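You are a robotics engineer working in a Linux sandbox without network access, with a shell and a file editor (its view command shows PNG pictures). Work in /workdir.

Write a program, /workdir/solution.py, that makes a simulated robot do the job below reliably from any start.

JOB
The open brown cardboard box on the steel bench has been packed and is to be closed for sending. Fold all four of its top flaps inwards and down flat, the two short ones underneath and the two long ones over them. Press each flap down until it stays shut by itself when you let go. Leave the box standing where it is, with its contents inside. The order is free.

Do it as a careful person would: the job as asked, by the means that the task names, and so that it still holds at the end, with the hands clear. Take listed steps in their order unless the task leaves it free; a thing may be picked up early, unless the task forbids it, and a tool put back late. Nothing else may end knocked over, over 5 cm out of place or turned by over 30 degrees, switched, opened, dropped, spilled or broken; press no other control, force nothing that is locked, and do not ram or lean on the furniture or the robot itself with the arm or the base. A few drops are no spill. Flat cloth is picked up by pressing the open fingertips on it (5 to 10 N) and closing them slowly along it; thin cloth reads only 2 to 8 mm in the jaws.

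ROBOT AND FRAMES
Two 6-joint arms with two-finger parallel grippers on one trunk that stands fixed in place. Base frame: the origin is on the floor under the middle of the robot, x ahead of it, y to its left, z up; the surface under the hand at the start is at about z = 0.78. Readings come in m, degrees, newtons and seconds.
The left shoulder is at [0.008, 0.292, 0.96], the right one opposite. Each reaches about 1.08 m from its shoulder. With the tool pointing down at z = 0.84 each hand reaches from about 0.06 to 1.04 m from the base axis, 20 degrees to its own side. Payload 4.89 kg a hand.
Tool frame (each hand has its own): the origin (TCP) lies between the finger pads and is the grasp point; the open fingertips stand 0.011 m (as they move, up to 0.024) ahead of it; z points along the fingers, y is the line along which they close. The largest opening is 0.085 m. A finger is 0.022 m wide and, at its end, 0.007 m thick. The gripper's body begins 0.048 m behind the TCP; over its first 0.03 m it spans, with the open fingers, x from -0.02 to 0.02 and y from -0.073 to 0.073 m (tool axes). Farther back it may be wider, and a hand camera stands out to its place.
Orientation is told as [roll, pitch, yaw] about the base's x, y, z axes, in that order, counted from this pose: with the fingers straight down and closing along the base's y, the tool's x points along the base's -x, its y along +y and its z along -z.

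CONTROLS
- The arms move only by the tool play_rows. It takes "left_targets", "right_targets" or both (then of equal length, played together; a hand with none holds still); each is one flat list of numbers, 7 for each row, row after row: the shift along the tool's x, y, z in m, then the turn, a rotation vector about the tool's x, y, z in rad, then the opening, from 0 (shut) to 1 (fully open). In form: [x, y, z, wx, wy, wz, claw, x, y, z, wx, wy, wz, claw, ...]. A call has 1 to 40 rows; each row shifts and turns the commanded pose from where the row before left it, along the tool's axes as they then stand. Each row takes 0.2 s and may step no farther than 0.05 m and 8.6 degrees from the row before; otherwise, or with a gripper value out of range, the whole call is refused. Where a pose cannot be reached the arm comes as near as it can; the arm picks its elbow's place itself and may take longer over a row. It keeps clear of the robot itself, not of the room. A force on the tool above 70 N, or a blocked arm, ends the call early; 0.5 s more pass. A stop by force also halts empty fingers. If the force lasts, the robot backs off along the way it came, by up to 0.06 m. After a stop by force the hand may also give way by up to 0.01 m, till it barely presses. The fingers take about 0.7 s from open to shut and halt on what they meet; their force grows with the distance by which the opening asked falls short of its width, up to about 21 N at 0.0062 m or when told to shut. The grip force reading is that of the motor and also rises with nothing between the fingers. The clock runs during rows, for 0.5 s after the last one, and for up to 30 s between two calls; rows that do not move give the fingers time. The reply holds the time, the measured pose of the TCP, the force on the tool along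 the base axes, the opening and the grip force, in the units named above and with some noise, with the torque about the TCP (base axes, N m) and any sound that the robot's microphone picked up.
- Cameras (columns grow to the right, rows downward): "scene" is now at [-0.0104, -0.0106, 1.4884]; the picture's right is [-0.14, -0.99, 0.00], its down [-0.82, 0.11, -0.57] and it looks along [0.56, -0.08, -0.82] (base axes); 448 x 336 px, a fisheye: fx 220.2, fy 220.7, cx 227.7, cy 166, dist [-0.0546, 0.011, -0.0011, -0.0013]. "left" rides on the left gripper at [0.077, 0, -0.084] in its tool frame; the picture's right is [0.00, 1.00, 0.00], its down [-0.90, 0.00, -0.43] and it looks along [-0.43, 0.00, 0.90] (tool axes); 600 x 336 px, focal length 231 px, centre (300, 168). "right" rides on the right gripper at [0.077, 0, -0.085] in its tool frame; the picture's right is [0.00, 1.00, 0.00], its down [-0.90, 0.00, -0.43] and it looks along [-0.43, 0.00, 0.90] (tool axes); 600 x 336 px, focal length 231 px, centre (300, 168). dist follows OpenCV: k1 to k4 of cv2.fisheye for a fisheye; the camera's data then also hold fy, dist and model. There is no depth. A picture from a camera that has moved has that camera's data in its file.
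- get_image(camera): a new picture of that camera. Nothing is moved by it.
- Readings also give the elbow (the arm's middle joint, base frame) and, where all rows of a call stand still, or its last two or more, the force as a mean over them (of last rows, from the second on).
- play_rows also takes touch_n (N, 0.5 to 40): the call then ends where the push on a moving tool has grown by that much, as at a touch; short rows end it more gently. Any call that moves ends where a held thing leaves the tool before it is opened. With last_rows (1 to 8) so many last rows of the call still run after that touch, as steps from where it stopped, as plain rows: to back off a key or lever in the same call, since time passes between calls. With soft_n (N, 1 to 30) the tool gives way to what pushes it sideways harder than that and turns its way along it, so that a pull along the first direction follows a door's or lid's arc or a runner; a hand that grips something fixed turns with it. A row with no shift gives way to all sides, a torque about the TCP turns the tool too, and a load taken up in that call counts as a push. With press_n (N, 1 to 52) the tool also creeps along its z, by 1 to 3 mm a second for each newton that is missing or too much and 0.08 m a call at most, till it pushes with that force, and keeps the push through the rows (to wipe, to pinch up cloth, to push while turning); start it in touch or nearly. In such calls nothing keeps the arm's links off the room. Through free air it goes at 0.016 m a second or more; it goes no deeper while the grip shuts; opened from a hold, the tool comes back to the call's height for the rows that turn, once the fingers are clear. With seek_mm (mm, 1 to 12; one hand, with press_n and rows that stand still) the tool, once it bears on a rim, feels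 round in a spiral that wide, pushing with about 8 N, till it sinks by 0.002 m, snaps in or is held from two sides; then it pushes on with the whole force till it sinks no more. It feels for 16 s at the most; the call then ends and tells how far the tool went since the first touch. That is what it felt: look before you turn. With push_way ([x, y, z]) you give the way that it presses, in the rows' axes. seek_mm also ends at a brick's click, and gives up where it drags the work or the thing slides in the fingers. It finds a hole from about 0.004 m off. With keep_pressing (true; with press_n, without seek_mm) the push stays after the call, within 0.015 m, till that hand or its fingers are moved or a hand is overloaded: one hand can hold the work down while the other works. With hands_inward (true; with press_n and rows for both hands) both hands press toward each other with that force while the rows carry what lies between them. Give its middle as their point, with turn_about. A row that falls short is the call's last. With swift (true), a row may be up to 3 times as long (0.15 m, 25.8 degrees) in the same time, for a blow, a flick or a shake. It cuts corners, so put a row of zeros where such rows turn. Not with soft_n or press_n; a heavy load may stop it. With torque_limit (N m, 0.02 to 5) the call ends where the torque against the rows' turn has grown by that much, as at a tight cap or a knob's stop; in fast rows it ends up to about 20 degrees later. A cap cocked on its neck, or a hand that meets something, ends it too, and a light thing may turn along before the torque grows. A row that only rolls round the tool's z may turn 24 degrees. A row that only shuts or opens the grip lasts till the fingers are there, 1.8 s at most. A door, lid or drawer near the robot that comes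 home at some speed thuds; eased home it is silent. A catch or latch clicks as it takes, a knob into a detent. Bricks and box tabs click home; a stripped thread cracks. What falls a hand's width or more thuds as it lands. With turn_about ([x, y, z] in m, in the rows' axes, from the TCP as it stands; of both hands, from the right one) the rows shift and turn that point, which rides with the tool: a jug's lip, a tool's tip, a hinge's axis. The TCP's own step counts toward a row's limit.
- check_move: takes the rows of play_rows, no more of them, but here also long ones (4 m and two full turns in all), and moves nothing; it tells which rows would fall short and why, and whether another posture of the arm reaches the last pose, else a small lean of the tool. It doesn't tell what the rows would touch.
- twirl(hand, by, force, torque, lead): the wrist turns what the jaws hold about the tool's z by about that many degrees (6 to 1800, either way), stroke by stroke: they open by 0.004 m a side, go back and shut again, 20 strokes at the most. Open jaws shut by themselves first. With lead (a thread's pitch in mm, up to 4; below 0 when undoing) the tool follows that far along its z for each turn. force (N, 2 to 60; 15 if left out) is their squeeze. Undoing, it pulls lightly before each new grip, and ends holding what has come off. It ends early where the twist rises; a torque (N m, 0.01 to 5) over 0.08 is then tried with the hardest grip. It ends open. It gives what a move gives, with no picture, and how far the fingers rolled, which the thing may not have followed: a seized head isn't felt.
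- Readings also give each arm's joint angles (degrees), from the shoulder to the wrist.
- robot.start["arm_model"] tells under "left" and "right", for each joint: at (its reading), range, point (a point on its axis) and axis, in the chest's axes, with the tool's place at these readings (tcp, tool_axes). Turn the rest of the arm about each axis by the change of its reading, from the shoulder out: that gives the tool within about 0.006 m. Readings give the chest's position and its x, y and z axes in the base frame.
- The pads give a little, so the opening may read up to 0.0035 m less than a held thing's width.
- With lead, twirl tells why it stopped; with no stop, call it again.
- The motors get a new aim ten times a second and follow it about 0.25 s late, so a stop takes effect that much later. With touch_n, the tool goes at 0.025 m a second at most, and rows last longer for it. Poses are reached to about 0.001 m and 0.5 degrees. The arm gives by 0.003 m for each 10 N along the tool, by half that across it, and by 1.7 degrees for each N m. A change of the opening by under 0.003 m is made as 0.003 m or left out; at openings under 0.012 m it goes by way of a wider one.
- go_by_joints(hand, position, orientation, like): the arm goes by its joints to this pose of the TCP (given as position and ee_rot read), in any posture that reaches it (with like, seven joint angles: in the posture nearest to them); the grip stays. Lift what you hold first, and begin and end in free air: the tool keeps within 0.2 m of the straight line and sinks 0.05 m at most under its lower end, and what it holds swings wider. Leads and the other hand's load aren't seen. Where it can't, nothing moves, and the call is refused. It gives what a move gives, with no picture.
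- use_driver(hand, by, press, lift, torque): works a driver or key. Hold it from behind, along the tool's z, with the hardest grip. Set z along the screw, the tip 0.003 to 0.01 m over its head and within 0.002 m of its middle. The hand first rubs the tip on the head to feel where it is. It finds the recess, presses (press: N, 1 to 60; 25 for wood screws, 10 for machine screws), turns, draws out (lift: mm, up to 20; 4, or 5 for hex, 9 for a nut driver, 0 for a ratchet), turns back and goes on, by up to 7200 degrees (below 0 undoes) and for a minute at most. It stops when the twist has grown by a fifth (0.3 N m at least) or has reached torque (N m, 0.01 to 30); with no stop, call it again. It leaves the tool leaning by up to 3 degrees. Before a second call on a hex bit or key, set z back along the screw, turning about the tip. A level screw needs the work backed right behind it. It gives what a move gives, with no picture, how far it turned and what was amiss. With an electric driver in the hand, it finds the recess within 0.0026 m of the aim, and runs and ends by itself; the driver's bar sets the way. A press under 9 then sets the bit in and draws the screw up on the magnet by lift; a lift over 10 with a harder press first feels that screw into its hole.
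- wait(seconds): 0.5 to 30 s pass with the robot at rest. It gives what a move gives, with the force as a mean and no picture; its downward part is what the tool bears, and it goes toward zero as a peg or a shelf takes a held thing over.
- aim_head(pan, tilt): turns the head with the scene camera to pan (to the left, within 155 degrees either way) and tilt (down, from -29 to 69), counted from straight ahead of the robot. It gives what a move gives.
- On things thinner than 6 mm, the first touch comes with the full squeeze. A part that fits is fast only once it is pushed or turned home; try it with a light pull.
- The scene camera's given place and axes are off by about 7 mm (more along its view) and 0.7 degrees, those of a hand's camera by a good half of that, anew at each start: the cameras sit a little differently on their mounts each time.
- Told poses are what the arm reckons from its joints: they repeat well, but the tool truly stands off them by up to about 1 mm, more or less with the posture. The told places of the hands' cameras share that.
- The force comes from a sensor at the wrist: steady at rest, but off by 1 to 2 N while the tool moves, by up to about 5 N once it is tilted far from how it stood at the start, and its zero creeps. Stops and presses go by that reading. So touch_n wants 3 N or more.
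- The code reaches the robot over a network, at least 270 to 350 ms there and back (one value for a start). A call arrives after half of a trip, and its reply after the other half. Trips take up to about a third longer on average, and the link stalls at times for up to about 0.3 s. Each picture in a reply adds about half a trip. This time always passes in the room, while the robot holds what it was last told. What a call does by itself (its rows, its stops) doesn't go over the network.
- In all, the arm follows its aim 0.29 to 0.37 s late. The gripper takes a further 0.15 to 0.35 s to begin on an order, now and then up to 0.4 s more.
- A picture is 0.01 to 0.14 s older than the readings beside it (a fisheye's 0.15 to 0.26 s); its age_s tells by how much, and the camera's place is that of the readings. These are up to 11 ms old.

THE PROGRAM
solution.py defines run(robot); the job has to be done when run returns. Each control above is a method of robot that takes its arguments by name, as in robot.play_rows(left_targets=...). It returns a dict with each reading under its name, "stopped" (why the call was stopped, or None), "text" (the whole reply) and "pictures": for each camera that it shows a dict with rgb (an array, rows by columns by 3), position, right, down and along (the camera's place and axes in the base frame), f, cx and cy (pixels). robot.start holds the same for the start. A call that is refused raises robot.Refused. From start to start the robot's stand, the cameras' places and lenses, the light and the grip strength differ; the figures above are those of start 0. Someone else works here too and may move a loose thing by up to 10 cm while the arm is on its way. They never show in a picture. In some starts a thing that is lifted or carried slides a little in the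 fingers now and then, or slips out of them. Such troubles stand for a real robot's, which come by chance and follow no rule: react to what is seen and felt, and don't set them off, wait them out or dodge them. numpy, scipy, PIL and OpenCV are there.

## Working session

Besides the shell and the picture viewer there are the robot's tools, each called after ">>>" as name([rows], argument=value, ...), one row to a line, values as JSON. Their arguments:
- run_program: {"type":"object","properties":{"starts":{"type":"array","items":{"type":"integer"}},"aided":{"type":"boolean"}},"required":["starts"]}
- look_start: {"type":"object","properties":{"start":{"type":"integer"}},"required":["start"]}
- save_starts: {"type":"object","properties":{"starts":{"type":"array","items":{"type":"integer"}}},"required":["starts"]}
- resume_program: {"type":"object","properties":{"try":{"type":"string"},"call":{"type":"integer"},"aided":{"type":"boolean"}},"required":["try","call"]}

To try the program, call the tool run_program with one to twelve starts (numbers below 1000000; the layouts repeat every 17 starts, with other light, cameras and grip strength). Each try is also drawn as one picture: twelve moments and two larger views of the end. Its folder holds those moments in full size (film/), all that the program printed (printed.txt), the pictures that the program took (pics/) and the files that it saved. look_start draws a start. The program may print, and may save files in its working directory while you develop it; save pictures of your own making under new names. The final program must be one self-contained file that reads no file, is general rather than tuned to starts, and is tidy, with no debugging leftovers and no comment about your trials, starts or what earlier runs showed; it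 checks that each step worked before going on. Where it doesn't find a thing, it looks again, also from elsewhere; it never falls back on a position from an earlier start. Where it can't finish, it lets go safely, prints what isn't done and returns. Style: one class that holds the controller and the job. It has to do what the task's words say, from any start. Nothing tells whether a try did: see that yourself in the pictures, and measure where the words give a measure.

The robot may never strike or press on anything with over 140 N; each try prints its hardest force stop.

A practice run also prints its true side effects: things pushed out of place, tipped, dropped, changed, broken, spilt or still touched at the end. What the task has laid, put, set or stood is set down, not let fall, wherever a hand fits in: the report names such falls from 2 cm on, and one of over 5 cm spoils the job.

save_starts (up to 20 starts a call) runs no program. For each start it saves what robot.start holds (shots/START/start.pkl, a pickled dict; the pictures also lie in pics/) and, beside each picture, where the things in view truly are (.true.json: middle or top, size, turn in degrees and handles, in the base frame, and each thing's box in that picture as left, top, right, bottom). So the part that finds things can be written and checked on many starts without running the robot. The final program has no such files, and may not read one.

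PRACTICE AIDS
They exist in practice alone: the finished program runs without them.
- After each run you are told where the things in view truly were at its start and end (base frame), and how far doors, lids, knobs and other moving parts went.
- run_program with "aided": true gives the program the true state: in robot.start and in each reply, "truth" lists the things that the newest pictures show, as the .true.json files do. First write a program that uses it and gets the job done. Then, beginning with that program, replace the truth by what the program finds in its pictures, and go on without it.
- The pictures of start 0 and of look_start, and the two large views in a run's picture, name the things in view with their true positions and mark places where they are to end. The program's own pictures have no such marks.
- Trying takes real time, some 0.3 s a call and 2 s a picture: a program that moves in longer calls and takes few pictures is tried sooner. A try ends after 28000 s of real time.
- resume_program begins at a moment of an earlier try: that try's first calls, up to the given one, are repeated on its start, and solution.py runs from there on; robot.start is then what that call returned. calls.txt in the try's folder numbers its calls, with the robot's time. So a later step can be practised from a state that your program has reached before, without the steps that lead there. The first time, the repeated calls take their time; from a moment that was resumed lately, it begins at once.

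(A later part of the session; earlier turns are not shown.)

```bash
cd /workdir && ls && wc -l main.py && cat main.py
```

```text
colour.py
curves.pkl
curves.py
exp1.py
exp2.py
exp3.py
lib_dev.py
logsheet.py
main.py
masktest.py
mstat.py
mview.py
o1.txt
o2.txt
otest.py
peak.py
percep.py
percep_shift.py
pics
ptest.py
ref.pkl
runs
s_a.png
s_b.png
s_c.png
s_d.png
sheet.py
shots
show_truth.py
solution.py
start0
ttest.py
v1.png
502 main.py
"""Closes an open cardboard box: the short flaps first, the long flaps over them.

A model of the box (place, size and the angle of each flap) is fitted to its outline and
edges in the pictures of the head camera and both hand cameras. One closed gripper then
sweeps a flap round its crease, eases it home and presses it. A flap counts as shut once it
was felt to stop level with the rim and is seen to lie flat with the hands away.
"""

import cv2
import numpy as np
from scipy.ndimage import map_coordinates
from scipy.optimize import least_squares
from scipy.spatial.transform import Rotation

HANDS = {"left": 1, "right": -1}  # the side of the robot that each is on
CAMERAS = ("scene", "left", "right")
TOOL_DOWN = np.diag([-1.0, 1.0, -1.0])
UP = np.array([0.0, 0.0, 1.0])
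BENCH_HEIGHT = 0.78
FINGERTIP = 0.024  # m that the closed fingertips stand ahead of the TCP
FINGER_RADIUS = 0.012
ARM_RADIUS = 0.11  # generous, for what an arm may hide in a picture

# Flaps are numbered 0 to 3 by their side of the box: +x, +y, -x, -y in the box's own axes.
# Their angles are in degrees outward from upright.
SHUT, HOVERING, LOWEST_TO_RAISE, IN_THE_WAY, RAISED = -90.0, -82.0, -60.0, -8.0, 8.0
SHORT_SLACK, LONG_SLACK = 15.0, 3.0  # degrees off flat; the long flaps hold the short ones down
FLAP_ANGLES = np.r_[np.arange(SHUT, -60, 2), np.arange(-60, 61, 4)]
BOARD = 0.004  # thickness of the cardboard
DIP = 0.035  # how far from its free edge a flap is pushed
CLEARANCE = 0.035
TRIES_PER_FLAP = 4

# The box is one vector: the middle of its rim, its roll, pitch and yaw, its size, the length
# of its flaps, their angles, and for each camera the shift and turn that it is off by.
CENTRE, TURN, SIZE, FLAP_LENGTH = slice(0, 3), slice(3, 6), slice(6, 9), 9
ANGLES, MOUNTS = slice(10, 14), slice(14, 32)
UNITS = np.repeat([0.01, 2.0, 0.01, 5.0, 0.01], [3, 3, 4, 4, 18])
# How far a fit may stray from its guess, for a box not yet seen and for one measured before.
MOUNT_SPREAD = np.repeat([0.002, 0.0035, 0.005, 0.0016, 0.003, 0.0016, 0.003], [2, 1, 3, 3, 3, 3, 3])
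NEW_SPREAD = np.r_[[1.0] * 3, 0.5, 0.5, 90, [1.0] * 4, [30] * 4, MOUNT_SPREAD]
KNOWN_SPREAD = np.r_[0.05, 0.05, 0.0005, 0.1, 0.1, 15, [0.0003] * 4, [5] * 4, 0.3 * MOUNT_SPREAD]
SMALLEST_PATCH = 1500  # pixels


class BoxCloser:
    def __init__(self, robot):
        self.robot = robot
        self.state = robot.start
        self.box = None
        self.pressed = [False] * 4
        self.tries = [0] * 4

    # ---------------------------------------------------------------- the job

    def run(self):
        try:
            self.survey()
            while (step := self.next_step()) is not None:
                self.turn_flap(*step)
                self.survey(first=step[0])
            print("The box is closed: all four flaps lie flat, the short ones underneath.")
        except (RuntimeError, self.robot.Refused) as trouble:
            print(f"Stopped: {trouble}. Not done: {self.what_is_open()}.")
            for hand in HANDS:
                self.lift(hand)

    def next_step(self):
        """The flap to turn next and the angle to turn it to; None once all are shut."""
        short, long = self.flap_pairs(self.box)
        angles = self.box[ANGLES]
        open_short = [flap for flap in short if not self.is_shut(flap)]
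        open_long = [flap for flap in long if not self.is_shut(flap)]
        in_the_way = [flap for flap in long if angles[flap] < IN_THE_WAY]
        if open_short and in_the_way:
            if angles[in_the_way].min() < LOWEST_TO_RAISE:
                raise RuntimeError("a long flap lies too low for the short ones to go under it")
            return in_the_way[0], RAISED
        if open_short or open_long:
            hinges = self.hinges(self.box)[0]
            return min(open_short or open_long, key=lambda flap: (self.tries[flap], hinges[flap, 0])), SHUT
        return None

    def is_shut(self, flap):
        slack = SHORT_SLACK if flap in self.flap_pairs(self.box)[0] else LONG_SLACK
        return self.pressed[flap] and self.box[ANGLES][flap] < SHUT + slack

    def what_is_open(self):
        if self.box is None:
            return "all four flaps are still to be folded"
        short, long = (sum(not self.is_shut(flap) for flap in pair) for pair in self.flap_pairs(self.box))
        return f"{short} short and {long} long flaps aren't known to be shut"

    def turn_flap(self, flap, goal):
        """One try at a flap. It is broken off where the box has moved or the hand meets something."""
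        self.tries[flap] += 1
        if self.tries[flap] > TRIES_PER_FLAP:
            raise RuntimeError(f"a flap isn't in place after {TRIES_PER_FLAP} tries")
        self.pressed[flap] = False
        hand, (above, beside, *sweep) = self.plan_sweep(flap, goal)
        ready = (self.move({hand: [above]}) and self.box_stands_still(hand)
                 and self.move({hand: [beside]}, step=0.005, touch_n=6) and self.box_stands_still(hand))
        if ready:
            swept = self.move({hand: sweep}, step=0.01, touch_n=8)
            if goal == SHUT:
                self.pressed[flap] = self.press_home(hand, flap)
            if swept or self.pressed[flap]:
                self.box[ANGLES][flap] = goal
        self.lift(hand)

    def press_home(self, hand, flap):
        """Eases the flap down to its stop and presses it. True if that stop is level with the rim."""
        if self.tip_over_rim(hand) > 0.03:
            return False
        tcp, axes = self.tool_pose(hand)
        self.move({hand: [(tcp - 0.035 * UP, axes)]}, step=0.001, touch_n=5)
        if not self.state["stopped"] or abs(self.tip_over_rim(hand) + BOARD) > 0.012:
            return False
        self.play({hand: np.zeros((6, 7))}, press_n=3 + 3 * self.tries[flap])
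        return True

    def tip_over_rim(self, hand):
        tcp, axes = self.tool_pose(hand)
        return (tcp + FINGERTIP * axes[:, 2] - self.box[CENTRE]) @ self.hinges(self.box)[3]

    # ---------------------------------------------------------------- planning

    def plan_sweep(self, flap, goal):
        """The hand, and its poses, that sweep the flap with the least lean of the tool."""
        hinge, out = (part[flap] for part in self.hinges(self.box)[:2])
        hands = sorted(HANDS, key=lambda hand: -HANDS[hand] * (out[1] if abs(out[1]) > 0.7 else hinge[1]))
        for hand in hands[:1 if abs(out[1]) > 0.7 else 2]:
            for lean in (0, 15, 25, 35, 45):
                poses = self.sweep_poses(flap, goal, lean)
                with_margin = (poses[0][0] + 0.02 * (out + UP), poses[0][1])
                rows = self.rows(hand, [with_margin] + poses, step=np.inf, turn=np.inf)
                reply = self.robot.check_move(**{hand + "_targets": rows.ravel().tolist()})
                if "fall short" not in reply["text"]:
                    return hand, poses
        raise RuntimeError("a flap is out of reach")

    def sweep_poses(self, flap, goal, lean):
        """Tool poses: over the flap, beside it, then round its crease.

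        For reach the tool may lean over the box at first; it comes upright on the way.
        """
        hinges, outs, _, up = self.hinges(self.box)
        hinge, out = hinges[flap], outs[flap]
        length, start = self.box[FLAP_LENGTH], self.box[ANGLES][flap]
        side = 1 if goal == SHUT else -1  # the finger is outside the flap, or inside it
        ahead = 1 if out[0] > 0.7 else -1  # the hand's camera is kept outside, or toward the robot
        heading = np.degrees(np.arctan2(ahead * out[1], ahead * out[0]))

        def tip(angle):
            sin, cos = np.sin(np.radians(angle)), np.cos(np.radians(angle))
            if side * sin > 0:  # the flap leans toward the finger, which bears on its free edge
                across, height = length * sin, length * cos - DIP
            else:
                across, height = (length - DIP) * sin, (length - DIP) * cos
            return hinge + (across + side * FINGER_RADIUS * cos) * out + height * up

        def pose(point, angle):
            axes = self.tool_axes(heading, ahead * lean * np.clip(1 + angle / 70, 0, 1))
            return point - FINGERTIP * axes[:, 2], axes

        away = np.radians(min(start, 0) if goal == SHUT else 0)
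        gap = CLEARANCE + DIP * np.tan(np.radians(lean))
        beside = tip(start) + side * gap * (np.cos(away) * out - np.sin(away) * up)
        above = np.r_[beside[:2], self.safe_height()]
        angles = np.linspace(max(start, HOVERING), max(goal, HOVERING), 14)
        return [pose(above, start), pose(beside, start)] + [pose(tip(angle), angle) for angle in angles]

    def safe_height(self):
        """The height at which fingertips pass over upright flaps."""
        return self.box[CENTRE][2] + self.box[FLAP_LENGTH] + CLEARANCE

    # ---------------------------------------------------------------- moving

    @staticmethod
    def tool_axes(heading, lean):
        """The tool's axes with the fingers leaning from straight down toward a heading."""
        return Rotation.from_euler("yz", [-lean, heading], degrees=True).as_matrix() @ TOOL_DOWN

    def tool_pose(self, hand):
        turn = Rotation.from_euler("xyz", self.state[hand + "_ee_rot"], degrees=True)
        return np.array(self.state[hand + "_position"]), turn.as_matrix() @ TOOL_DOWN

    def rows(self, hand, poses, step, turn=0.14):
        """Rows that take the hand through the poses, with the fingers shut."""
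        position, axes = self.tool_pose(hand)
        rows = []
        for target, target_axes in poses:
            shift, spin = target - position, Rotation.from_matrix(axes.T @ target_axes).as_rotvec()
            count = max(1, int(np.ceil(max(np.linalg.norm(shift) / step, np.linalg.norm(spin) / turn))))
            for _ in range(count):
                rows.append(np.r_[axes.T @ shift / count, spin / count, 0])
                axes = axes @ Rotation.from_rotvec(spin / count).as_matrix()
            position = target
        return np.array(rows)

    def play(self, rows, **options):
        count = max(map(len, rows.values()))
        rows = {hand: np.pad(part, ((0, count - len(part)), (0, 0))) for hand, part in rows.items()}
        for first in range(0, count, 40):
            targets = {hand + "_targets": part[first:first + 40].ravel().tolist() for hand, part in rows.items()}
            self.state = self.robot.play_rows(**targets, **options)
            if self.state["stopped"]:
                break

    def move(self, paths, step=0.035, **options):
        """Takes each hand through its poses and lets it settle. True if all got there unhindered."""
        self.play({hand: self.rows(hand, poses + poses[-1:], step) for hand, poses in paths.items()}, **options)
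        misses = [np.linalg.norm(self.tool_pose(hand)[0] - poses[-1][0]) for hand, poses in paths.items()]
        return not self.state["stopped"] and max(misses) < 0.01

    def lift(self, hand):
        """Takes a hand straight up from among the flaps."""
        tcp, axes = self.tool_pose(hand)
        if self.box is not None and (rise := self.safe_height() + FINGERTIP - tcp[2]) > 0.005:
            self.move({hand: [(tcp + rise * UP, axes)]}, step=0.025)

    # ---------------------------------------------------------------- looking

    def survey(self, first=0):
        """Measures the box with both hands away from it, from other places too if need be."""
        aim = self.spot_box() if self.box is None else self.box[CENTRE]
        for offset in (0.0, -0.1, 0.08, -0.18, 0.0):
            self.watch(aim, offset)
            views = self.look(CAMERAS)
            box = self.measure(views, first) if len(views) == len(CAMERAS) else None
            if box is None:
                aim = self.spot_box()
            elif self.box is None and np.linalg.norm(box[CENTRE] - aim) > 0.08:
                aim = box[CENTRE]
            else:
                self.box = box
                return
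        raise RuntimeError("the box can't be made out in the pictures")

    def spot_box(self):
        """Roughly where the middle of the rim is, from the head camera alone."""
        for pan, tilt in ((0, 45), (40, 45), (-40, 45), (0, 20), (0, 68)):
            self.state = self.robot.aim_head(pan=pan, tilt=tilt)
            for view in self.look(["scene"]):
                eye, way = view["eye"], view["middle"]
                if way[2] < -0.2:
                    return eye + way * (BENCH_HEIGHT + 0.2 - eye[2]) / way[2] + 0.07 * UP
        raise RuntimeError("no cardboard box is in sight")

    def watch(self, aim, offset):
        """Points the head at the box, and the hand cameras from high on either side of it."""
        paths = {}
        for hand, side in HANDS.items():
            place = np.array([min(aim[0], 0.5) + offset, aim[1] + side * 0.38, aim[2] + 0.37])
            heading = np.degrees(np.arctan2(aim[1] - place[1], aim[0] - place[0]))
            paths[hand] = [(place, self.tool_axes(heading, 37))]
        self.move(paths)
        pan = np.degrees(np.arctan2(aim[1], aim[0]))
        if abs(pan - self.state["head pan, tilt"][0]) > 10:
            self.state = self.robot.aim_head(pan=pan, tilt=45)

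    def look(self, cameras):
        """New views from those of the cameras that show cardboard."""
        views = [self.make_view(camera, self.robot.get_image(camera=camera)["pictures"][camera]) for camera in cameras]
        return [view for view in views if view["area"] > SMALLEST_PATCH]

    def box_stands_still(self, hand):
        """Checks with the head and the idle hand that the box is where the plan has it."""
        views = self.look([camera for camera in CAMERAS if camera != hand])
        if not views:
            return False
        box = self.refine(views, self.box, KNOWN_SPREAD)[1]
        return np.linalg.norm(self.hinges(box)[0] - self.hinges(self.box)[0], axis=1).max() < 0.012

    @staticmethod
    def largest_patch(mask):
        mask = cv2.morphologyEx(mask.astype(np.uint8), cv2.MORPH_OPEN, np.ones((3, 3)))
        mask = cv2.morphologyEx(mask, cv2.MORPH_CLOSE, np.ones((5, 5)))
        outlines, _ = cv2.findContours(mask, cv2.RETR_EXTERNAL, cv2.CHAIN_APPROX_SIMPLE)
        patch = np.zeros_like(mask)
        if outlines:
            cv2.drawContours(patch, [max(outlines, key=cv2.contourArea)], 0, 1, cv2.FILLED)
        return patch > 0

    def cardboard(self, rgb):
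        """The largest brown patch of a picture; the shade of brown is taken from the patch itself."""
        image = cv2.GaussianBlur(rgb.astype(np.float32), (0, 0), 0.9)
        top, low = image.max(2), image.min(2)
        grey = image[(top > 60) & (top < 240) & (low > 0.75 * top) & (image[..., 0] < 1.12 * image[..., 2])]
        if len(grey) > SMALLEST_PATCH:
            image /= np.median(grey / grey[:, 1:2], axis=0)
        red, green, blue = np.moveaxis(image, 2, 0)
        warmth = red - blue
        hue, depth = (green - blue) / np.maximum(warmth, 1), warmth / np.maximum(red, 1)
        rough = self.largest_patch((hue > 0.35) & (hue < 0.8) & (depth > 0.2) & (depth < 0.68) & (red > 25))
        if not rough.any():
            return rough
        hue_error, usual_depth = (hue - np.median(hue[rough])) * warmth, np.median(depth[rough])
        same_hue = (abs(hue_error) < 0.1 * warmth + 2.5) | ((top > 240) & (hue_error > 0))
        same_depth = (depth > 0.4 * usual_depth) & (warmth < (usual_depth + 0.2) * red + 4) & (warmth > 3)
        yellow = (hue_error > 0.1 * warmth + 5) & (depth > usual_depth + 0.1)
        amid_yellow = cv2.morphologyEx(yellow.astype(np.uint8), cv2.MORPH_CLOSE, np.ones((13, 13))) > 0
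        return self.largest_patch(same_hue & same_depth & ~amid_yellow)

    def make_view(self, camera, picture):
        """What the fit needs of a picture, as a pinhole camera would see it."""
        rgb, f = picture["rgb"], picture["f"]
        layers = np.dstack([self.cardboard(rgb), np.ones(rgb.shape[:2]), rgb[..., :2].mean(2)]).astype(np.float32)
        lens = np.array([[f, 0, picture["cx"]], [0, picture.get("fy", f), picture["cy"]], [0, 0, 1]])
        if picture.get("model") == "fisheye":
            pinhole = np.array([[f, 0, 320], [0, f, 240], [0, 0, 1]])
            maps = cv2.fisheye.initUndistortRectifyMap(
                lens, np.array(picture["dist"]), np.eye(3), pinhole, (640, 480), cv2.CV_32FC1)
            layers, lens = cv2.remap(layers, *maps, cv2.INTER_LINEAR), pinhole
        view = {"camera": camera, "lens": lens, "eye": np.array(picture["position"]),
                "axes": np.array([picture["right"], picture["down"], picture["along"]])}
        card = layers[..., 0] > 0.5
        rows, columns = np.indices(card.shape)
        rays = np.dstack([columns, rows, np.ones_like(rows)]) @ np.linalg.inv(lens @ view["axes"]).T
        rays /= np.linalg.norm(rays, axis=2, keepdims=True)
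        hidden = (self.behind_arms(view, rays) | (layers[..., 1] < 0.99)) & ~card
        patches = cv2.connectedComponents((card | hidden).astype(np.uint8))[1]
        background = ~np.isin(patches, patches[card][:1])
        border = card & (cv2.erode(card.astype(np.uint8), np.ones((3, 3))) == 0)
        shade = cv2.GaussianBlur(np.log(layers[..., 2] + 15), (0, 0), 1.0)
        view.update(area=card.sum(), middle=rays[card].sum(0) / max(card.sum(), 1), hidden=hidden.astype(np.uint8),
                    outline=np.argwhere(border)[::4, ::-1].astype(float), slopes=np.gradient(shade)[::-1],
                    outside=cv2.distanceTransform(background.astype(np.uint8), cv2.DIST_L2, 5))
        return view

    def behind_arms(self, view, rays):
        """The pixels in which the robot's own arms and fingers may hide the box."""
        hidden = np.zeros(rays.shape[:2], bool)
        for hand in HANDS:
            tcp, axes = self.tool_pose(hand)
            if hand == view["camera"]:
                hidden[int(self.project(view, tcp + FINGERTIP * axes[:, 2])[1]) - 10:] = True
                continue
            palm, wrist, elbow = tcp - 0.05 * axes[:, 2], tcp - 0.24 * axes[:, 2], self.state[hand + "_elbow"]
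            for way in np.vstack([np.linspace(palm, wrist, 4), np.linspace(wrist, elbow, 6)]) - view["eye"]:
                hidden |= rays @ way > np.sqrt(max(way @ way - ARM_RADIUS ** 2, 0))
        return hidden

    # ---------------------------------------------------------------- the model of the box

    @staticmethod
    def flap_pairs(box):
        """The numbers of the short flaps and of the long flaps."""
        return ([0, 2], [1, 3]) if box[SIZE][0] > box[SIZE][1] else ([1, 3], [0, 2])

    @staticmethod
    def hinges(box):
        """Each crease's middle, outward direction and half span, and the box's upward direction."""
        x, y, up = Rotation.from_euler("xyz", box[TURN], degrees=True).as_matrix().T
        out = np.array([x, y, -x, -y])
        offsets = out * np.tile(box[SIZE][:2], 2)[:, None] / 2
        return box[CENTRE] + offsets, out, np.roll(offsets, -1, axis=0), up

    def panels(self, box):
        """The corners of the four flaps (from the crease round the free edges), four walls and the rim."""
        middle, out, span, up = self.hinges(box)
        angles = np.radians(box[ANGLES])[:, None]
        reach = box[FLAP_LENGTH] * (np.cos(angles) * up + np.sin(angles) * out)
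        edge = span * (1 - BOARD / np.linalg.norm(span, axis=1, keepdims=True))
        drop = -box[SIZE][2] * up
        flaps = middle[:, None] + np.stack([-edge, reach - edge, reach + edge, edge], axis=1)
        flaps[self.flap_pairs(box)[0]] -= BOARD * up
        walls = middle[:, None] + np.stack([-span, drop - span, drop + span, span], axis=1)
        return np.vstack([flaps, walls, walls[None, :, 0]])

    @staticmethod
    def project(view, points, box=None):
        mounts = np.zeros(18) if box is None else box[MOUNTS]
        shift, turn = mounts.reshape(3, 2, 3)[CAMERAS.index(view["camera"])]
        seen = (points - view["eye"]) @ view["axes"].T + shift
        seen = (seen + seen @ np.cross(np.eye(3), turn)) @ view["lens"].T
        return seen[..., :2] / np.maximum(seen[..., 2:], 0.02)

    @staticmethod
    def sample(image, pixels):
        return map_coordinates(image, [pixels[..., 1], pixels[..., 0]], order=1, mode="nearest")

    def outline_errors(self, views, box):
        """Pixels by which cardboard lies outside the model, and the model's edges outside the cardboard."""
        panels, errors = self.panels(box), []
        for view in views:
            corners = self.project(view, panels, box)
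            sides = np.roll(corners, -1, axis=1) - corners
            normals = sides[..., ::-1] * [1, -1] / (np.linalg.norm(sides, axis=2, keepdims=True) + 1e-9)
            normals *= np.sign((normals * (corners - corners.mean(1, keepdims=True))).sum((1, 2)))[:, None, None]
            beyond = view["outline"] @ normals.reshape(-1, 2).T - (normals * corners).sum(2).ravel()
            errors.append(np.maximum(beyond.reshape(-1, len(panels), 4).max(2).min(1), 0))
            edges = corners[:8, :3, None] + sides[:8, :3, None] * np.linspace(0, 1, 14)[:, None]
            errors.append(self.sample(view["outside"], edges).ravel())
        return np.concatenate(errors)

    def misfit(self, views, box):
        errors = self.outline_errors(views, box)
        return errors / (1 + errors ** 2) ** 0.25

    def refine(self, views, guess, spread):
        """The cost of the box near the guess that fits the outlines best, and that box."""
        def residuals(change):
            box = guess + change * UNITS
            flaps_meet = (box[FLAP_LENGTH] - box[SIZE][:2].min() / 2) / 0.001
            past_shut = np.minimum(box[ANGLES] - SHUT, 0)
            return np.r_[self.misfit(views, box), change * UNITS / spread, past_shut, flaps_meet]

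        def jacobian(change):
            here = residuals(change)
            return np.array([residuals(change + step) - here for step in 0.05 * np.eye(len(change))]).T / 0.05

        fit = least_squares(residuals, np.zeros(len(guess)), jacobian, max_nfev=40, ftol=2e-4)
        return fit.cost, guess + fit.x * UNITS

    @staticmethod
    def covered(eye, points, panels):
        """Which of the points lie behind one of the panels."""
        first, second = panels[:, 1] - panels[:, 0], panels[:, 3] - panels[:, 0]
        normals = np.cross(first, second)
        normals /= np.linalg.norm(normals, axis=1, keepdims=True)
        to_panel = np.linalg.inv(np.stack([first, second, normals], axis=2))
        eye = np.einsum("pij,pj->pi", to_panel, eye - panels[:, 0])
        points = np.einsum("pij,...pj->...pi", to_panel, points[..., None, :] - panels[:, 0])
        behind = points[..., 2] * np.sign(eye[:, 2]) < -2.5 * BOARD
        share = eye[:, 2] / np.where(behind, eye[:, 2] - points[..., 2], 1)
        crossing = eye[:, :2] + share[..., None] * (points[..., :2] - eye[:, :2])
        return (behind & (abs(crossing - 0.5) < 0.51).all(-1)).any(-1)

    def edge_support(self, view, box, flap):
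        """How well the picture bears out the flap's three free edges, in pixels of length.

        Stretches that are hidden, or that lie on a line of the rim or another flap, tell nothing.
        """
        panels = self.panels(box)
        corners = panels[flap]
        inward = np.cross(corners[1] - corners[0], corners[3] - corners[0])
        underside = corners + BOARD * inward / np.linalg.norm(inward)
        points = underside[:3, None] + np.diff(corners, axis=0)[:, None] * np.linspace(0.04, 0.96, 24)[:, None]
        pixels = self.project(view, points, box)
        visible = ~self.covered(view["eye"], points, np.delete(panels[:8], flap, axis=0))
        visible &= self.sample(view["hidden"], pixels) == 0

        others = self.project(view, np.delete(panels[[0, 1, 2, 3, 8]], flap, axis=0), box)
        lines = (np.roll(others, -1, axis=1) - others).reshape(-1, 2)
        offsets = pixels[:, :, None] - others.reshape(-1, 2)
        along = np.clip((offsets * lines).sum(-1) / ((lines ** 2).sum(-1) + 1e-9), 0, 1)
        own = np.linalg.norm(offsets - along[..., None] * lines, axis=-1).min(-1) > 2

        runs = pixels[:, -1:] - pixels[:, :1]
        lengths = np.linalg.norm(runs, axis=2) + 1e-9
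        across = runs[..., ::-1] * [1, -1] / lengths[..., None]
        nearby = pixels + np.array([-1, 0, 1])[:, None, None, None] * across
        slopes = sum(self.sample(slope, nearby) * across[..., axis] for axis, slope in enumerate(view["slopes"]))
        strength = (abs(slopes) * np.array([0.85, 1, 0.85])[:, None, None]).max(0)
        support = own * (strength / (strength + 0.03) - 0.4)
        support[self.sample(view["outside"], pixels) > 2.5] = -1
        return (visible * support * lengths).mean(1).sum()

    def flap_angle(self, views, box, flap, expected):
        """The angle that suits the edges and outlines best; where they leave it open, the expected one."""
        def score(angle):
            trial = box.copy()
            trial[ANGLES][flap] = angle
            edges = sum(self.edge_support(view, trial, flap) for view in views)
            return edges - 0.2 * (self.misfit(views, trial) ** 2).sum() + 15 * (abs(angle - expected) < 2)

        return max(FLAP_ANGLES, key=score)

    @staticmethod
    def first_guesses(views):
        """Square boxes with upright flaps, where the cardboard is and about as large."""
        ways = [view["middle"] / np.linalg.norm(view["middle"]) for view in views]
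        across = [np.eye(3) - np.outer(way, way) for way in ways]
        middle = np.linalg.solve(sum(across), sum(part @ view["eye"] for part, view in zip(across, views)))
        side = 0.7 * np.mean([np.sqrt(view["area"]) / view["lens"][0, 0] * np.linalg.norm(middle - view["eye"])
                              for view in views])
        return [np.r_[middle + 0.15 * side * UP, 0, 0, yaw, side, side, 0.8 * side, side / 2, np.zeros(22)]
                for yaw in (-30, 0, 30)]

    def measure(self, views, first):
        """The box in these views, the given flap measured first; None if no box fits them."""
        guesses, spread = (self.first_guesses(views), NEW_SPREAD) if self.box is None else ([self.box], KNOWN_SPREAD)
        box = min((self.refine(views, guess, spread) for guess in guesses), key=lambda fit: fit[0])[1]
        expected = (box if self.box is None else self.box)[ANGLES].copy()
        short, long = self.flap_pairs(box)
        short_are_covered = any(self.pressed[flap] for flap in long)
        if short_are_covered:
            box[ANGLES][short] = SHUT
        for flap in sorted(long if short_are_covered else short + long, key=lambda flap: flap != first):
            box[ANGLES][flap] = self.flap_angle(views, box, flap, expected[flap])
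        if self.box is None:
            box[MOUNTS] = 0
        spread = spread.copy()
        spread[ANGLES] = 0.3
        box = self.refine(views, box, spread)[1]
        fits = np.mean(self.outline_errors(views, box) > 3) < 0.08
        return box if fits and box[SIZE].min() > 0.05 and abs(box[TURN][:2]).max() < 8 else None


def run(robot):
    BoxCloser(robot).run()
```

```bash
cd /workdir && cp main.py solution.py && ls runs
```

```text
002_start2
003_start0
004_start2
005_start2
006_start0
006_start1
006_start10
006_start11
006_start12
006_start3
006_start4
006_start5
006_start6
006_start7
006_start8
006_start9
007_start12
007_start13
007_start14
```

>>> run_program(starts=[100])

```text
start 100: the program ran to its end; ended at 153 s after 67 calls; force stops 0; side effects: none; picture: runs/008_start100/film.png
truly, at the start (base frame, m): cardboard box left flap middle [0.279, -0.001, 1.099], turned to 7.1 degrees (shut -90.0, open 60.0); cardboard box right flap middle [0.668, 0.001, 1.107], turned to 5.5 degrees (shut -90.0, open 60.0); cardboard box back flap middle [0.474, 0.144, 1.108], turned to 5.3 degrees (shut -90.0, open 60.0); cardboard box front flap middle [0.475, -0.143, 1.108], turned to 5.0 degrees (shut -90.0, open 60.0); cardboard box middle [0.478, 0.0, 0.921], turned 0.0 degrees
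truly, at the end (base frame, m): cardboard box left flap middle [0.358, 0.0, 1.033], turned to -90.0 degrees (shut -90.0, open 60.0); cardboard box back flap middle [0.476, 0.069, 1.04], turned to -90.0 degrees (shut -90.0, open 60.0); cardboard box front flap middle [0.476, -0.069, 1.04], turned to -90.0 degrees (shut -90.0, open 60.0)
truly, parts that move: cardboard box left flap turns from -90 (shut) to 60 (open) degrees: 7.1 at the start, -90 to 7.1 on the way, -90 at the end; cardboard box right flap turns from -90 (shut) to 60 (open) degrees: 5.5 at the start, -90 to 5.5 on the way, -90 at the end; cardboard box back flap turns from -90 (shut) to 60 (open) degrees: 5.3 at the start, -90 to 5.5 on the way, -90 at the end; cardboard box front flap turns from -90 (shut) to 60 (open) degrees: 5 at the start, -90 to 5.1 on the way, -90 at the end
The box is closed: all four flaps lie flat, the short ones underneath.
```

View /workdir/runs/008_start100/film.png

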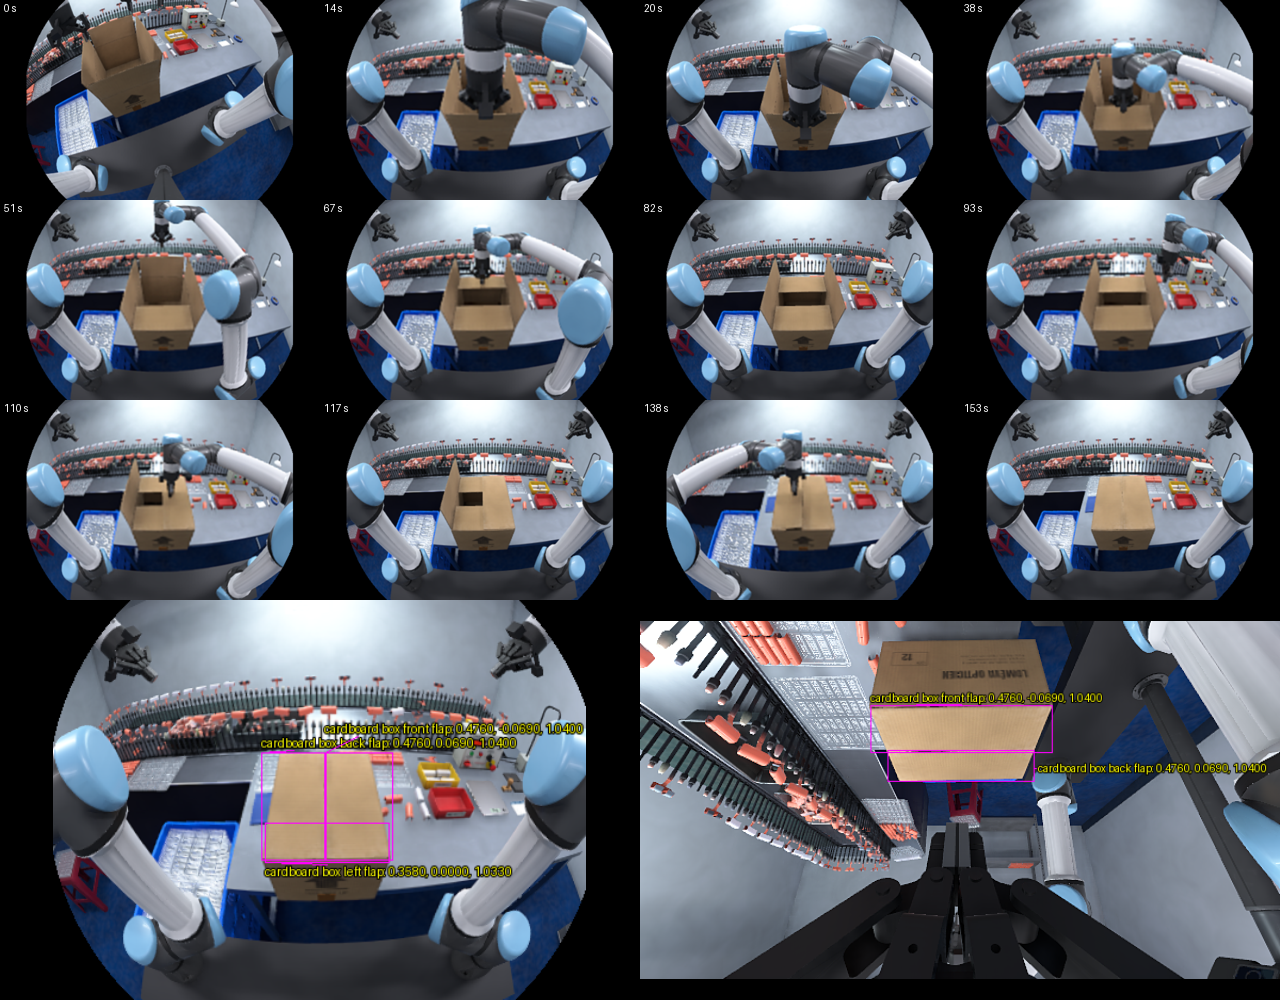

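```bash
cd /workdir && cmp main.py solution.py && ls runs/008_start100 && cat runs/008_start100/calls.txt | cut -c1-220
```

```text
calls.txt
film
film.png
pics
printed.txt
solution.py
1 1.4 s aim_head
2 1.8 s get_image
3 5.7 s play_rows
4 6.0 s get_image
5 6.6 s get_image
6 7.2 s get_image
7 10.0 s check_move
8 14.3 s play_rows
9 14.6 s get_image
10 15.2 s get_image
11 20.0 s play_rows
12 20.3 s get_image
13 20.9 s get_image
14 30.4 s play_rows
15 35.4 s play_rows
16 37.6 s play_rows
17 40.3 s play_rows
18 44.1 s play_rows
19 44.5 s get_image
20 45.0 s get_image
21 45.6 s get_image
22 46.7 s check_move
23 47.1 s check_move
24 51.3 s play_rows
25 51.6 s get_image
26 52.2 s get_image
27 56.4 s play_rows
28 56.7 s get_image
29 57.3 s get_image
30 67.0 s play_rows
31 72.7 s play_rows
32 75.0 s play_rows
33 77.6 s play_rows
34 81.5 s play_rows
35 81.8 s get_image
36 82.4 s get_image
37 83.0 s get_image
38 84.2 s check_move
39 87.0 s play_rows
40 87.4 s get_image
41 88.0 s get_image
42 92.6 s play_rows
43 93.0 s get_image
44 93.5 s get_image
45 103.0 s play_rows
46 108.0 s play_rows
47 110.2 s play_rows
48 112.9 s play_rows
49 116.5 s play_rows
50 116.8 s get_image
51 117.4 s get_image
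52 118.0 s get_image
53 119.0 s check_move
54 121.8 s play_rows
55 122.2 s get_image
56 122.7 s get_image
57 127.3 s play_rows
58 127.6 s get_image
59 128.2 s get_image
60 137.8 s play_rows
61 142.6 s play_rows
62 144.8 s play_rows
63 147.5 s play_rows
64 151.1 s play_rows
65 151.5 s get_image
66 152.1 s get_image
67 152.6 s get_image
```

>>> run_program(starts=[101,102,103,104,105,106,107,108])

```text
start 101: the program ran to its end; ended at 148 s after 67 calls; force stops 0; side effects: none; picture: runs/009_start101/film.png
truly, at the start (base frame, m): cardboard box left flap middle [0.279, -0.001, 1.099], turned to 7.1 degrees (shut -90.0, open 60.0); cardboard box right flap middle [0.668, 0.001, 1.107], turned to 5.5 degrees (shut -90.0, open 60.0); cardboard box back flap middle [0.474, 0.144, 1.108], turned to 5.3 degrees (shut -90.0, open 60.0); cardboard box front flap middle [0.475, -0.143, 1.108], turned to 5.0 degrees (shut -90.0, open 60.0)
truly, at the end (base frame, m): cardboard box left flap middle [0.358, 0.0, 1.033], turned to -90.0 degrees (shut -90.0, open 60.0); cardboard box back flap middle [0.476, 0.069, 1.04], turned to -90.0 degrees (shut -90.0, open 60.0); cardboard box front flap middle [0.476, -0.069, 1.04], turned to -90.0 degrees (shut -90.0, open 60.0)
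truly, parts that move: cardboard box left flap turns from -90 (shut) to 60 (open) degrees: 7.1 at the start, -90 to 7.1 on the way, -90 at the end; cardboard box right flap turns from -90 (shut) to 60 (open) degrees: 5.5 at the start, -90 to 5.5 on the way, -90 at the end; cardboard box back flap turns from -90 (shut) to 60 (open) degrees: 5.3 at the start, -90 to 5.4 on the way, -90 at the end; cardboard box front flap turns from -90 (shut) to 60 (open) degrees: 5 at the start, -90 to 5.2 on the way, -90 at the end
The box is closed: all four flaps lie flat, the short ones underneath.

start 102: the program ran to its end; ended at 159 s after 67 calls; force stops 0; side effects: none; picture: runs/009_start102/film.png
truly, at the start (base frame, m): cardboard box left flap middle [0.279, 0.049, 1.099], turned to 7.1 degrees (shut -90.0, open 60.0); cardboard box right flap middle [0.668, 0.051, 1.107], turned to 5.5 degrees (shut -90.0, open 60.0); cardboard box back flap middle [0.474, 0.193, 1.108], turned to 5.3 degrees (shut -90.0, open 60.0); cardboard box front flap middle [0.475, -0.093, 1.108], turned to 5.0 degrees (shut -90.0, open 60.0)
truly, at the end (base frame, m): cardboard box left flap middle [0.358, 0.05, 1.033], turned to -90.0 degrees (shut -90.0, open 60.0); cardboard box back flap middle [0.476, 0.119, 1.04], turned to -90.0 degrees (shut -90.0, open 60.0); cardboard box front flap middle [0.476, -0.019, 1.04], turned to -90.0 degrees (shut -90.0, open 60.0)
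truly, parts that move: cardboard box left flap turns from -90 (shut) to 60 (open) degrees: 7.1 at the start, -90 to 7.1 on the way, -90 at the end; cardboard box right flap turns from -90 (shut) to 60 (open) degrees: 5.5 at the start, -90 to 5.5 on the way, -90 at the end; cardboard box back flap turns from -90 (shut) to 60 (open) degrees: 5.3 at the start, -90 to 5.4 on the way, -90 at the end; cardboard box front flap turns from -90 (shut) to 60 (open) degrees: 5 at the start, -90 to 5.2 on the way, -90 at the end
The box is closed: all four flaps lie flat, the short ones underneath.

start 103: the program ran to its end; ended at 156 s after 67 calls; force stops 0; side effects: none; picture: runs/009_start103/film.png
truly, at the start (base frame, m): cardboard box left flap middle [0.229, -0.001, 1.099], turned to 7.1 degrees (shut -90.0, open 60.0); cardboard box right flap middle [0.618, 0.001, 1.107], turned to 5.5 degrees (shut -90.0, open 60.0); cardboard box back flap middle [0.424, 0.144, 1.108], turned to 5.3 degrees (shut -90.0, open 60.0); cardboard box front flap middle [0.425, -0.143, 1.108], turned to 5.0 degrees (shut -90.0, open 60.0); cardboard box middle [0.428, 0.0, 0.921], turned 0.0 degrees
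truly, at the end (base frame, m): cardboard box left flap middle [0.308, 0.0, 1.033], turned to -90.0 degrees (shut -90.0, open 60.0); cardboard box back flap middle [0.426, 0.069, 1.04], turned to -90.0 degrees (shut -90.0, open 60.0); cardboard box front flap middle [0.426, -0.069, 1.04], turned to -90.0 degrees (shut -90.0, open 60.0)
truly, parts that move: cardboard box left flap turns from -90 (shut) to 60 (open) degrees: 7.1 at the start, -90 to 7.1 on the way, -90 at the end; cardboard box right flap turns from -90 (shut) to 60 (open) degrees: 5.5 at the start, -90 to 5.5 on the way, -90 at the end; cardboard box back flap turns from -90 (shut) to 60 (open) degrees: 5.3 at the start, -90 to 5.4 on the way, -90 at the end; cardboard box front flap turns from -90 (shut) to 60 (open) degrees: 5 at the start, -90 to 5.2 on the way, -90 at the end
The box is closed: all four flaps lie flat, the short ones underneath.

start 104: the program ran to its end; ended at 156 s after 67 calls; force stops 0; side effects: none; picture: runs/009_start104/film.png
truly, at the start (base frame, m): cardboard box left flap middle [0.279, -0.001, 1.099], turned to 7.1 degrees (shut -90.0, open 60.0); cardboard box right flap middle [0.668, 0.001, 1.107], turned to 5.5 degrees (shut -90.0, open 60.0); cardboard box back flap middle [0.474, 0.143, 1.108], turned to 5.3 degrees (shut -90.0, open 60.0); cardboard box front flap middle [0.475, -0.143, 1.108], turned to 5.0 degrees (shut -90.0, open 60.0)
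truly, at the end (base frame, m): cardboard box left flap middle [0.358, 0.0, 1.033], turned to -90.0 degrees (shut -90.0, open 60.0); cardboard box back flap middle [0.476, 0.069, 1.04], turned to -90.0 degrees (shut -90.0, open 60.0); cardboard box front flap middle [0.476, -0.069, 1.04], turned to -90.0 degrees (shut -90.0, open 60.0)
truly, parts that move: cardboard box left flap turns from -90 (shut) to 60 (open) degrees: 7.1 at the start, -90 to 7.1 on the way, -90 at the end; cardboard box right flap turns from -90 (shut) to 60 (open) degrees: 5.5 at the start, -90 to 5.5 on the way, -90 at the end; cardboard box back flap turns from -90 (shut) to 60 (open) degrees: 5.3 at the start, -90 to 5.4 on the way, -90 at the end; cardboard box front flap turns from -90 (shut) to 60 (open) degrees: 5 at the start, -90 to 5.2 on the way, -90 at the end
The box is closed: all four flaps lie flat, the short ones underneath.

start 105: the program ran to its end; ended at 150 s after 67 calls; force stops 0; side effects: none; picture: runs/009_start105/film.png
truly, at the start (base frame, m): cardboard box left flap middle [0.279, 0.049, 1.099], turned to 7.1 degrees (shut -90.0, open 60.0); cardboard box right flap middle [0.668, 0.051, 1.107], turned to 5.5 degrees (shut -90.0, open 60.0); cardboard box back flap middle [0.474, 0.193, 1.108], turned to 5.3 degrees (shut -90.0, open 60.0); cardboard box front flap middle [0.475, -0.093, 1.108], turned to 5.0 degrees (shut -90.0, open 60.0); cardboard box middle [0.478, 0.05, 0.921], turned 0.0 degrees
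truly, at the end (base frame, m): cardboard box left flap middle [0.357, 0.05, 1.033], turned to -90.0 degrees (shut -90.0, open 60.0); cardboard box back flap middle [0.476, 0.119, 1.04], turned to -90.0 degrees (shut -90.0, open 60.0); cardboard box front flap middle [0.476, -0.019, 1.04], turned to -90.0 degrees (shut -90.0, open 60.0)
truly, parts that move: cardboard box left flap turns from -90 (shut) to 60 (open) degrees: 7.1 at the start, -90 to 7.1 on the way, -90 at the end; cardboard box right flap turns from -90 (shut) to 60 (open) degrees: 5.5 at the start, -90 to 5.5 on the way, -90 at the end; cardboard box back flap turns from -90 (shut) to 60 (open) degrees: 5.3 at the start, -90 to 5.4 on the way, -90 at the end; cardboard box front flap turns from -90 (shut) to 60 (open) degrees: 5 at the start, -90 to 5.2 on the way, -90 at the end
The box is closed: all four flaps lie flat, the short ones underneath.

start 106: the program ran to its end; ended at 150 s after 67 calls; force stops 0; side effects: none; picture: runs/009_start106/film.png
truly, at the start (base frame, m): cardboard box left flap middle [0.229, -0.001, 1.099], turned to 7.1 degrees (shut -90.0, open 60.0); cardboard box right flap middle [0.618, 0.001, 1.107], turned to 5.5 degrees (shut -90.0, open 60.0); cardboard box back flap middle [0.424, 0.143, 1.108], turned to 5.3 degrees (shut -90.0, open 60.0); cardboard box front flap middle [0.425, -0.143, 1.108], turned to 5.0 degrees (shut -90.0, open 60.0); cardboard box middle [0.428, 0.0, 0.921], turned 0.0 degrees
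truly, at the end (base frame, m): cardboard box left flap middle [0.308, 0.0, 1.033], turned to -90.0 degrees (shut -90.0, open 60.0); cardboard box back flap middle [0.426, 0.069, 1.04], turned to -90.0 degrees (shut -90.0, open 60.0); cardboard box front flap middle [0.426, -0.069, 1.04], turned to -90.0 degrees (shut -90.0, open 60.0)
truly, parts that move: cardboard box left flap turns from -90 (shut) to 60 (open) degrees: 7.1 at the start, -90 to 7.1 on the way, -90 at the end; cardboard box right flap turns from -90 (shut) to 60 (open) degrees: 5.5 at the start, -90 to 5.5 on the way, -90 at the end; cardboard box back flap turns from -90 (shut) to 60 (open) degrees: 5.3 at the start, -90 to 5.4 on the way, -90 at the end; cardboard box front flap turns from -90 (shut) to 60 (open) degrees: 5 at the start, -90 to 5.2 on the way, -90 at the end
The box is closed: all four flaps lie flat, the short ones underneath.

start 107: the program ran to its end; ended at 148 s after 67 calls; force stops 0; side effects: none; picture: runs/009_start107/film.png
truly, at the start (base frame, m): cardboard box left flap middle [0.279, -0.001, 1.099], turned to 7.1 degrees (shut -90.0, open 60.0); cardboard box right flap middle [0.668, 0.001, 1.107], turned to 5.5 degrees (shut -90.0, open 60.0); cardboard box back flap middle [0.474, 0.144, 1.108], turned to 5.3 degrees (shut -90.0, open 60.0); cardboard box front flap middle [0.475, -0.143, 1.108], turned to 5.0 degrees (shut -90.0, open 60.0); cardboard box middle [0.478, 0.0, 0.921], turned 0.0 degrees
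truly, at the end (base frame, m): cardboard box left flap middle [0.357, 0.0, 1.033], turned to -90.0 degrees (shut -90.0, open 60.0); cardboard box back flap middle [0.476, 0.069, 1.04], turned to -90.0 degrees (shut -90.0, open 60.0); cardboard box front flap middle [0.476, -0.069, 1.04], turned to -90.0 degrees (shut -90.0, open 60.0)
truly, parts that move: cardboard box left flap turns from -90 (shut) to 60 (open) degrees: 7.1 at the start, -90 to 7.1 on the way, -90 at the end; cardboard box right flap turns from -90 (shut) to 60 (open) degrees: 5.5 at the start, -90 to 5.5 on the way, -90 at the end; cardboard box back flap turns from -90 (shut) to 60 (open) degrees: 5.3 at the start, -90 to 5.4 on the way, -90 at the end; cardboard box front flap turns from -90 (shut) to 60 (open) degrees: 5 at the start, -90 to 5.2 on the way, -90 at the end
The box is closed: all four flaps lie flat, the short ones underneath.

start 108: the program ran to its end; ended at 161 s after 67 calls; force stops 0; side effects: none; picture: runs/009_start108/film.png
truly, at the start (base frame, m): cardboard box left flap middle [0.279, 0.049, 1.099], turned to 7.1 degrees (shut -90.0, open 60.0); cardboard box right flap middle [0.668, 0.051, 1.107], turned to 5.5 degrees (shut -90.0, open 60.0); cardboard box back flap middle [0.474, 0.194, 1.108], turned to 5.3 degrees (shut -90.0, open 60.0); cardboard box front flap middle [0.475, -0.093, 1.108], turned to 5.0 degrees (shut -90.0, open 60.0); cardboard box middle [0.478, 0.05, 0.921], turned 0.0 degrees
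truly, at the end (base frame, m): cardboard box left flap middle [0.357, 0.05, 1.033], turned to -90.0 degrees (shut -90.0, open 60.0); cardboard box back flap middle [0.476, 0.119, 1.04], turned to -90.0 degrees (shut -90.0, open 60.0); cardboard box front flap middle [0.476, -0.019, 1.04], turned to -90.0 degrees (shut -90.0, open 60.0)
truly, parts that move: cardboard box left flap turns from -90 (shut) to 60 (open) degrees: 7.1 at the start, -90 to 7.1 on the way, -90 at the end; cardboard box right flap turns from -90 (shut) to 60 (open) degrees: 5.5 at the start, -90 to 5.5 on the way, -90 at the end; cardboard box back flap turns from -90 (shut) to 60 (open) degrees: 5.3 at the start, -90 to 5.5 on the way, -90 at the end; cardboard box front flap turns from -90 (shut) to 60 (open) degrees: 5 at the start, -90 to 5.1 on the way, -90 at the end
The box is closed: all four flaps lie flat, the short ones underneath.
```

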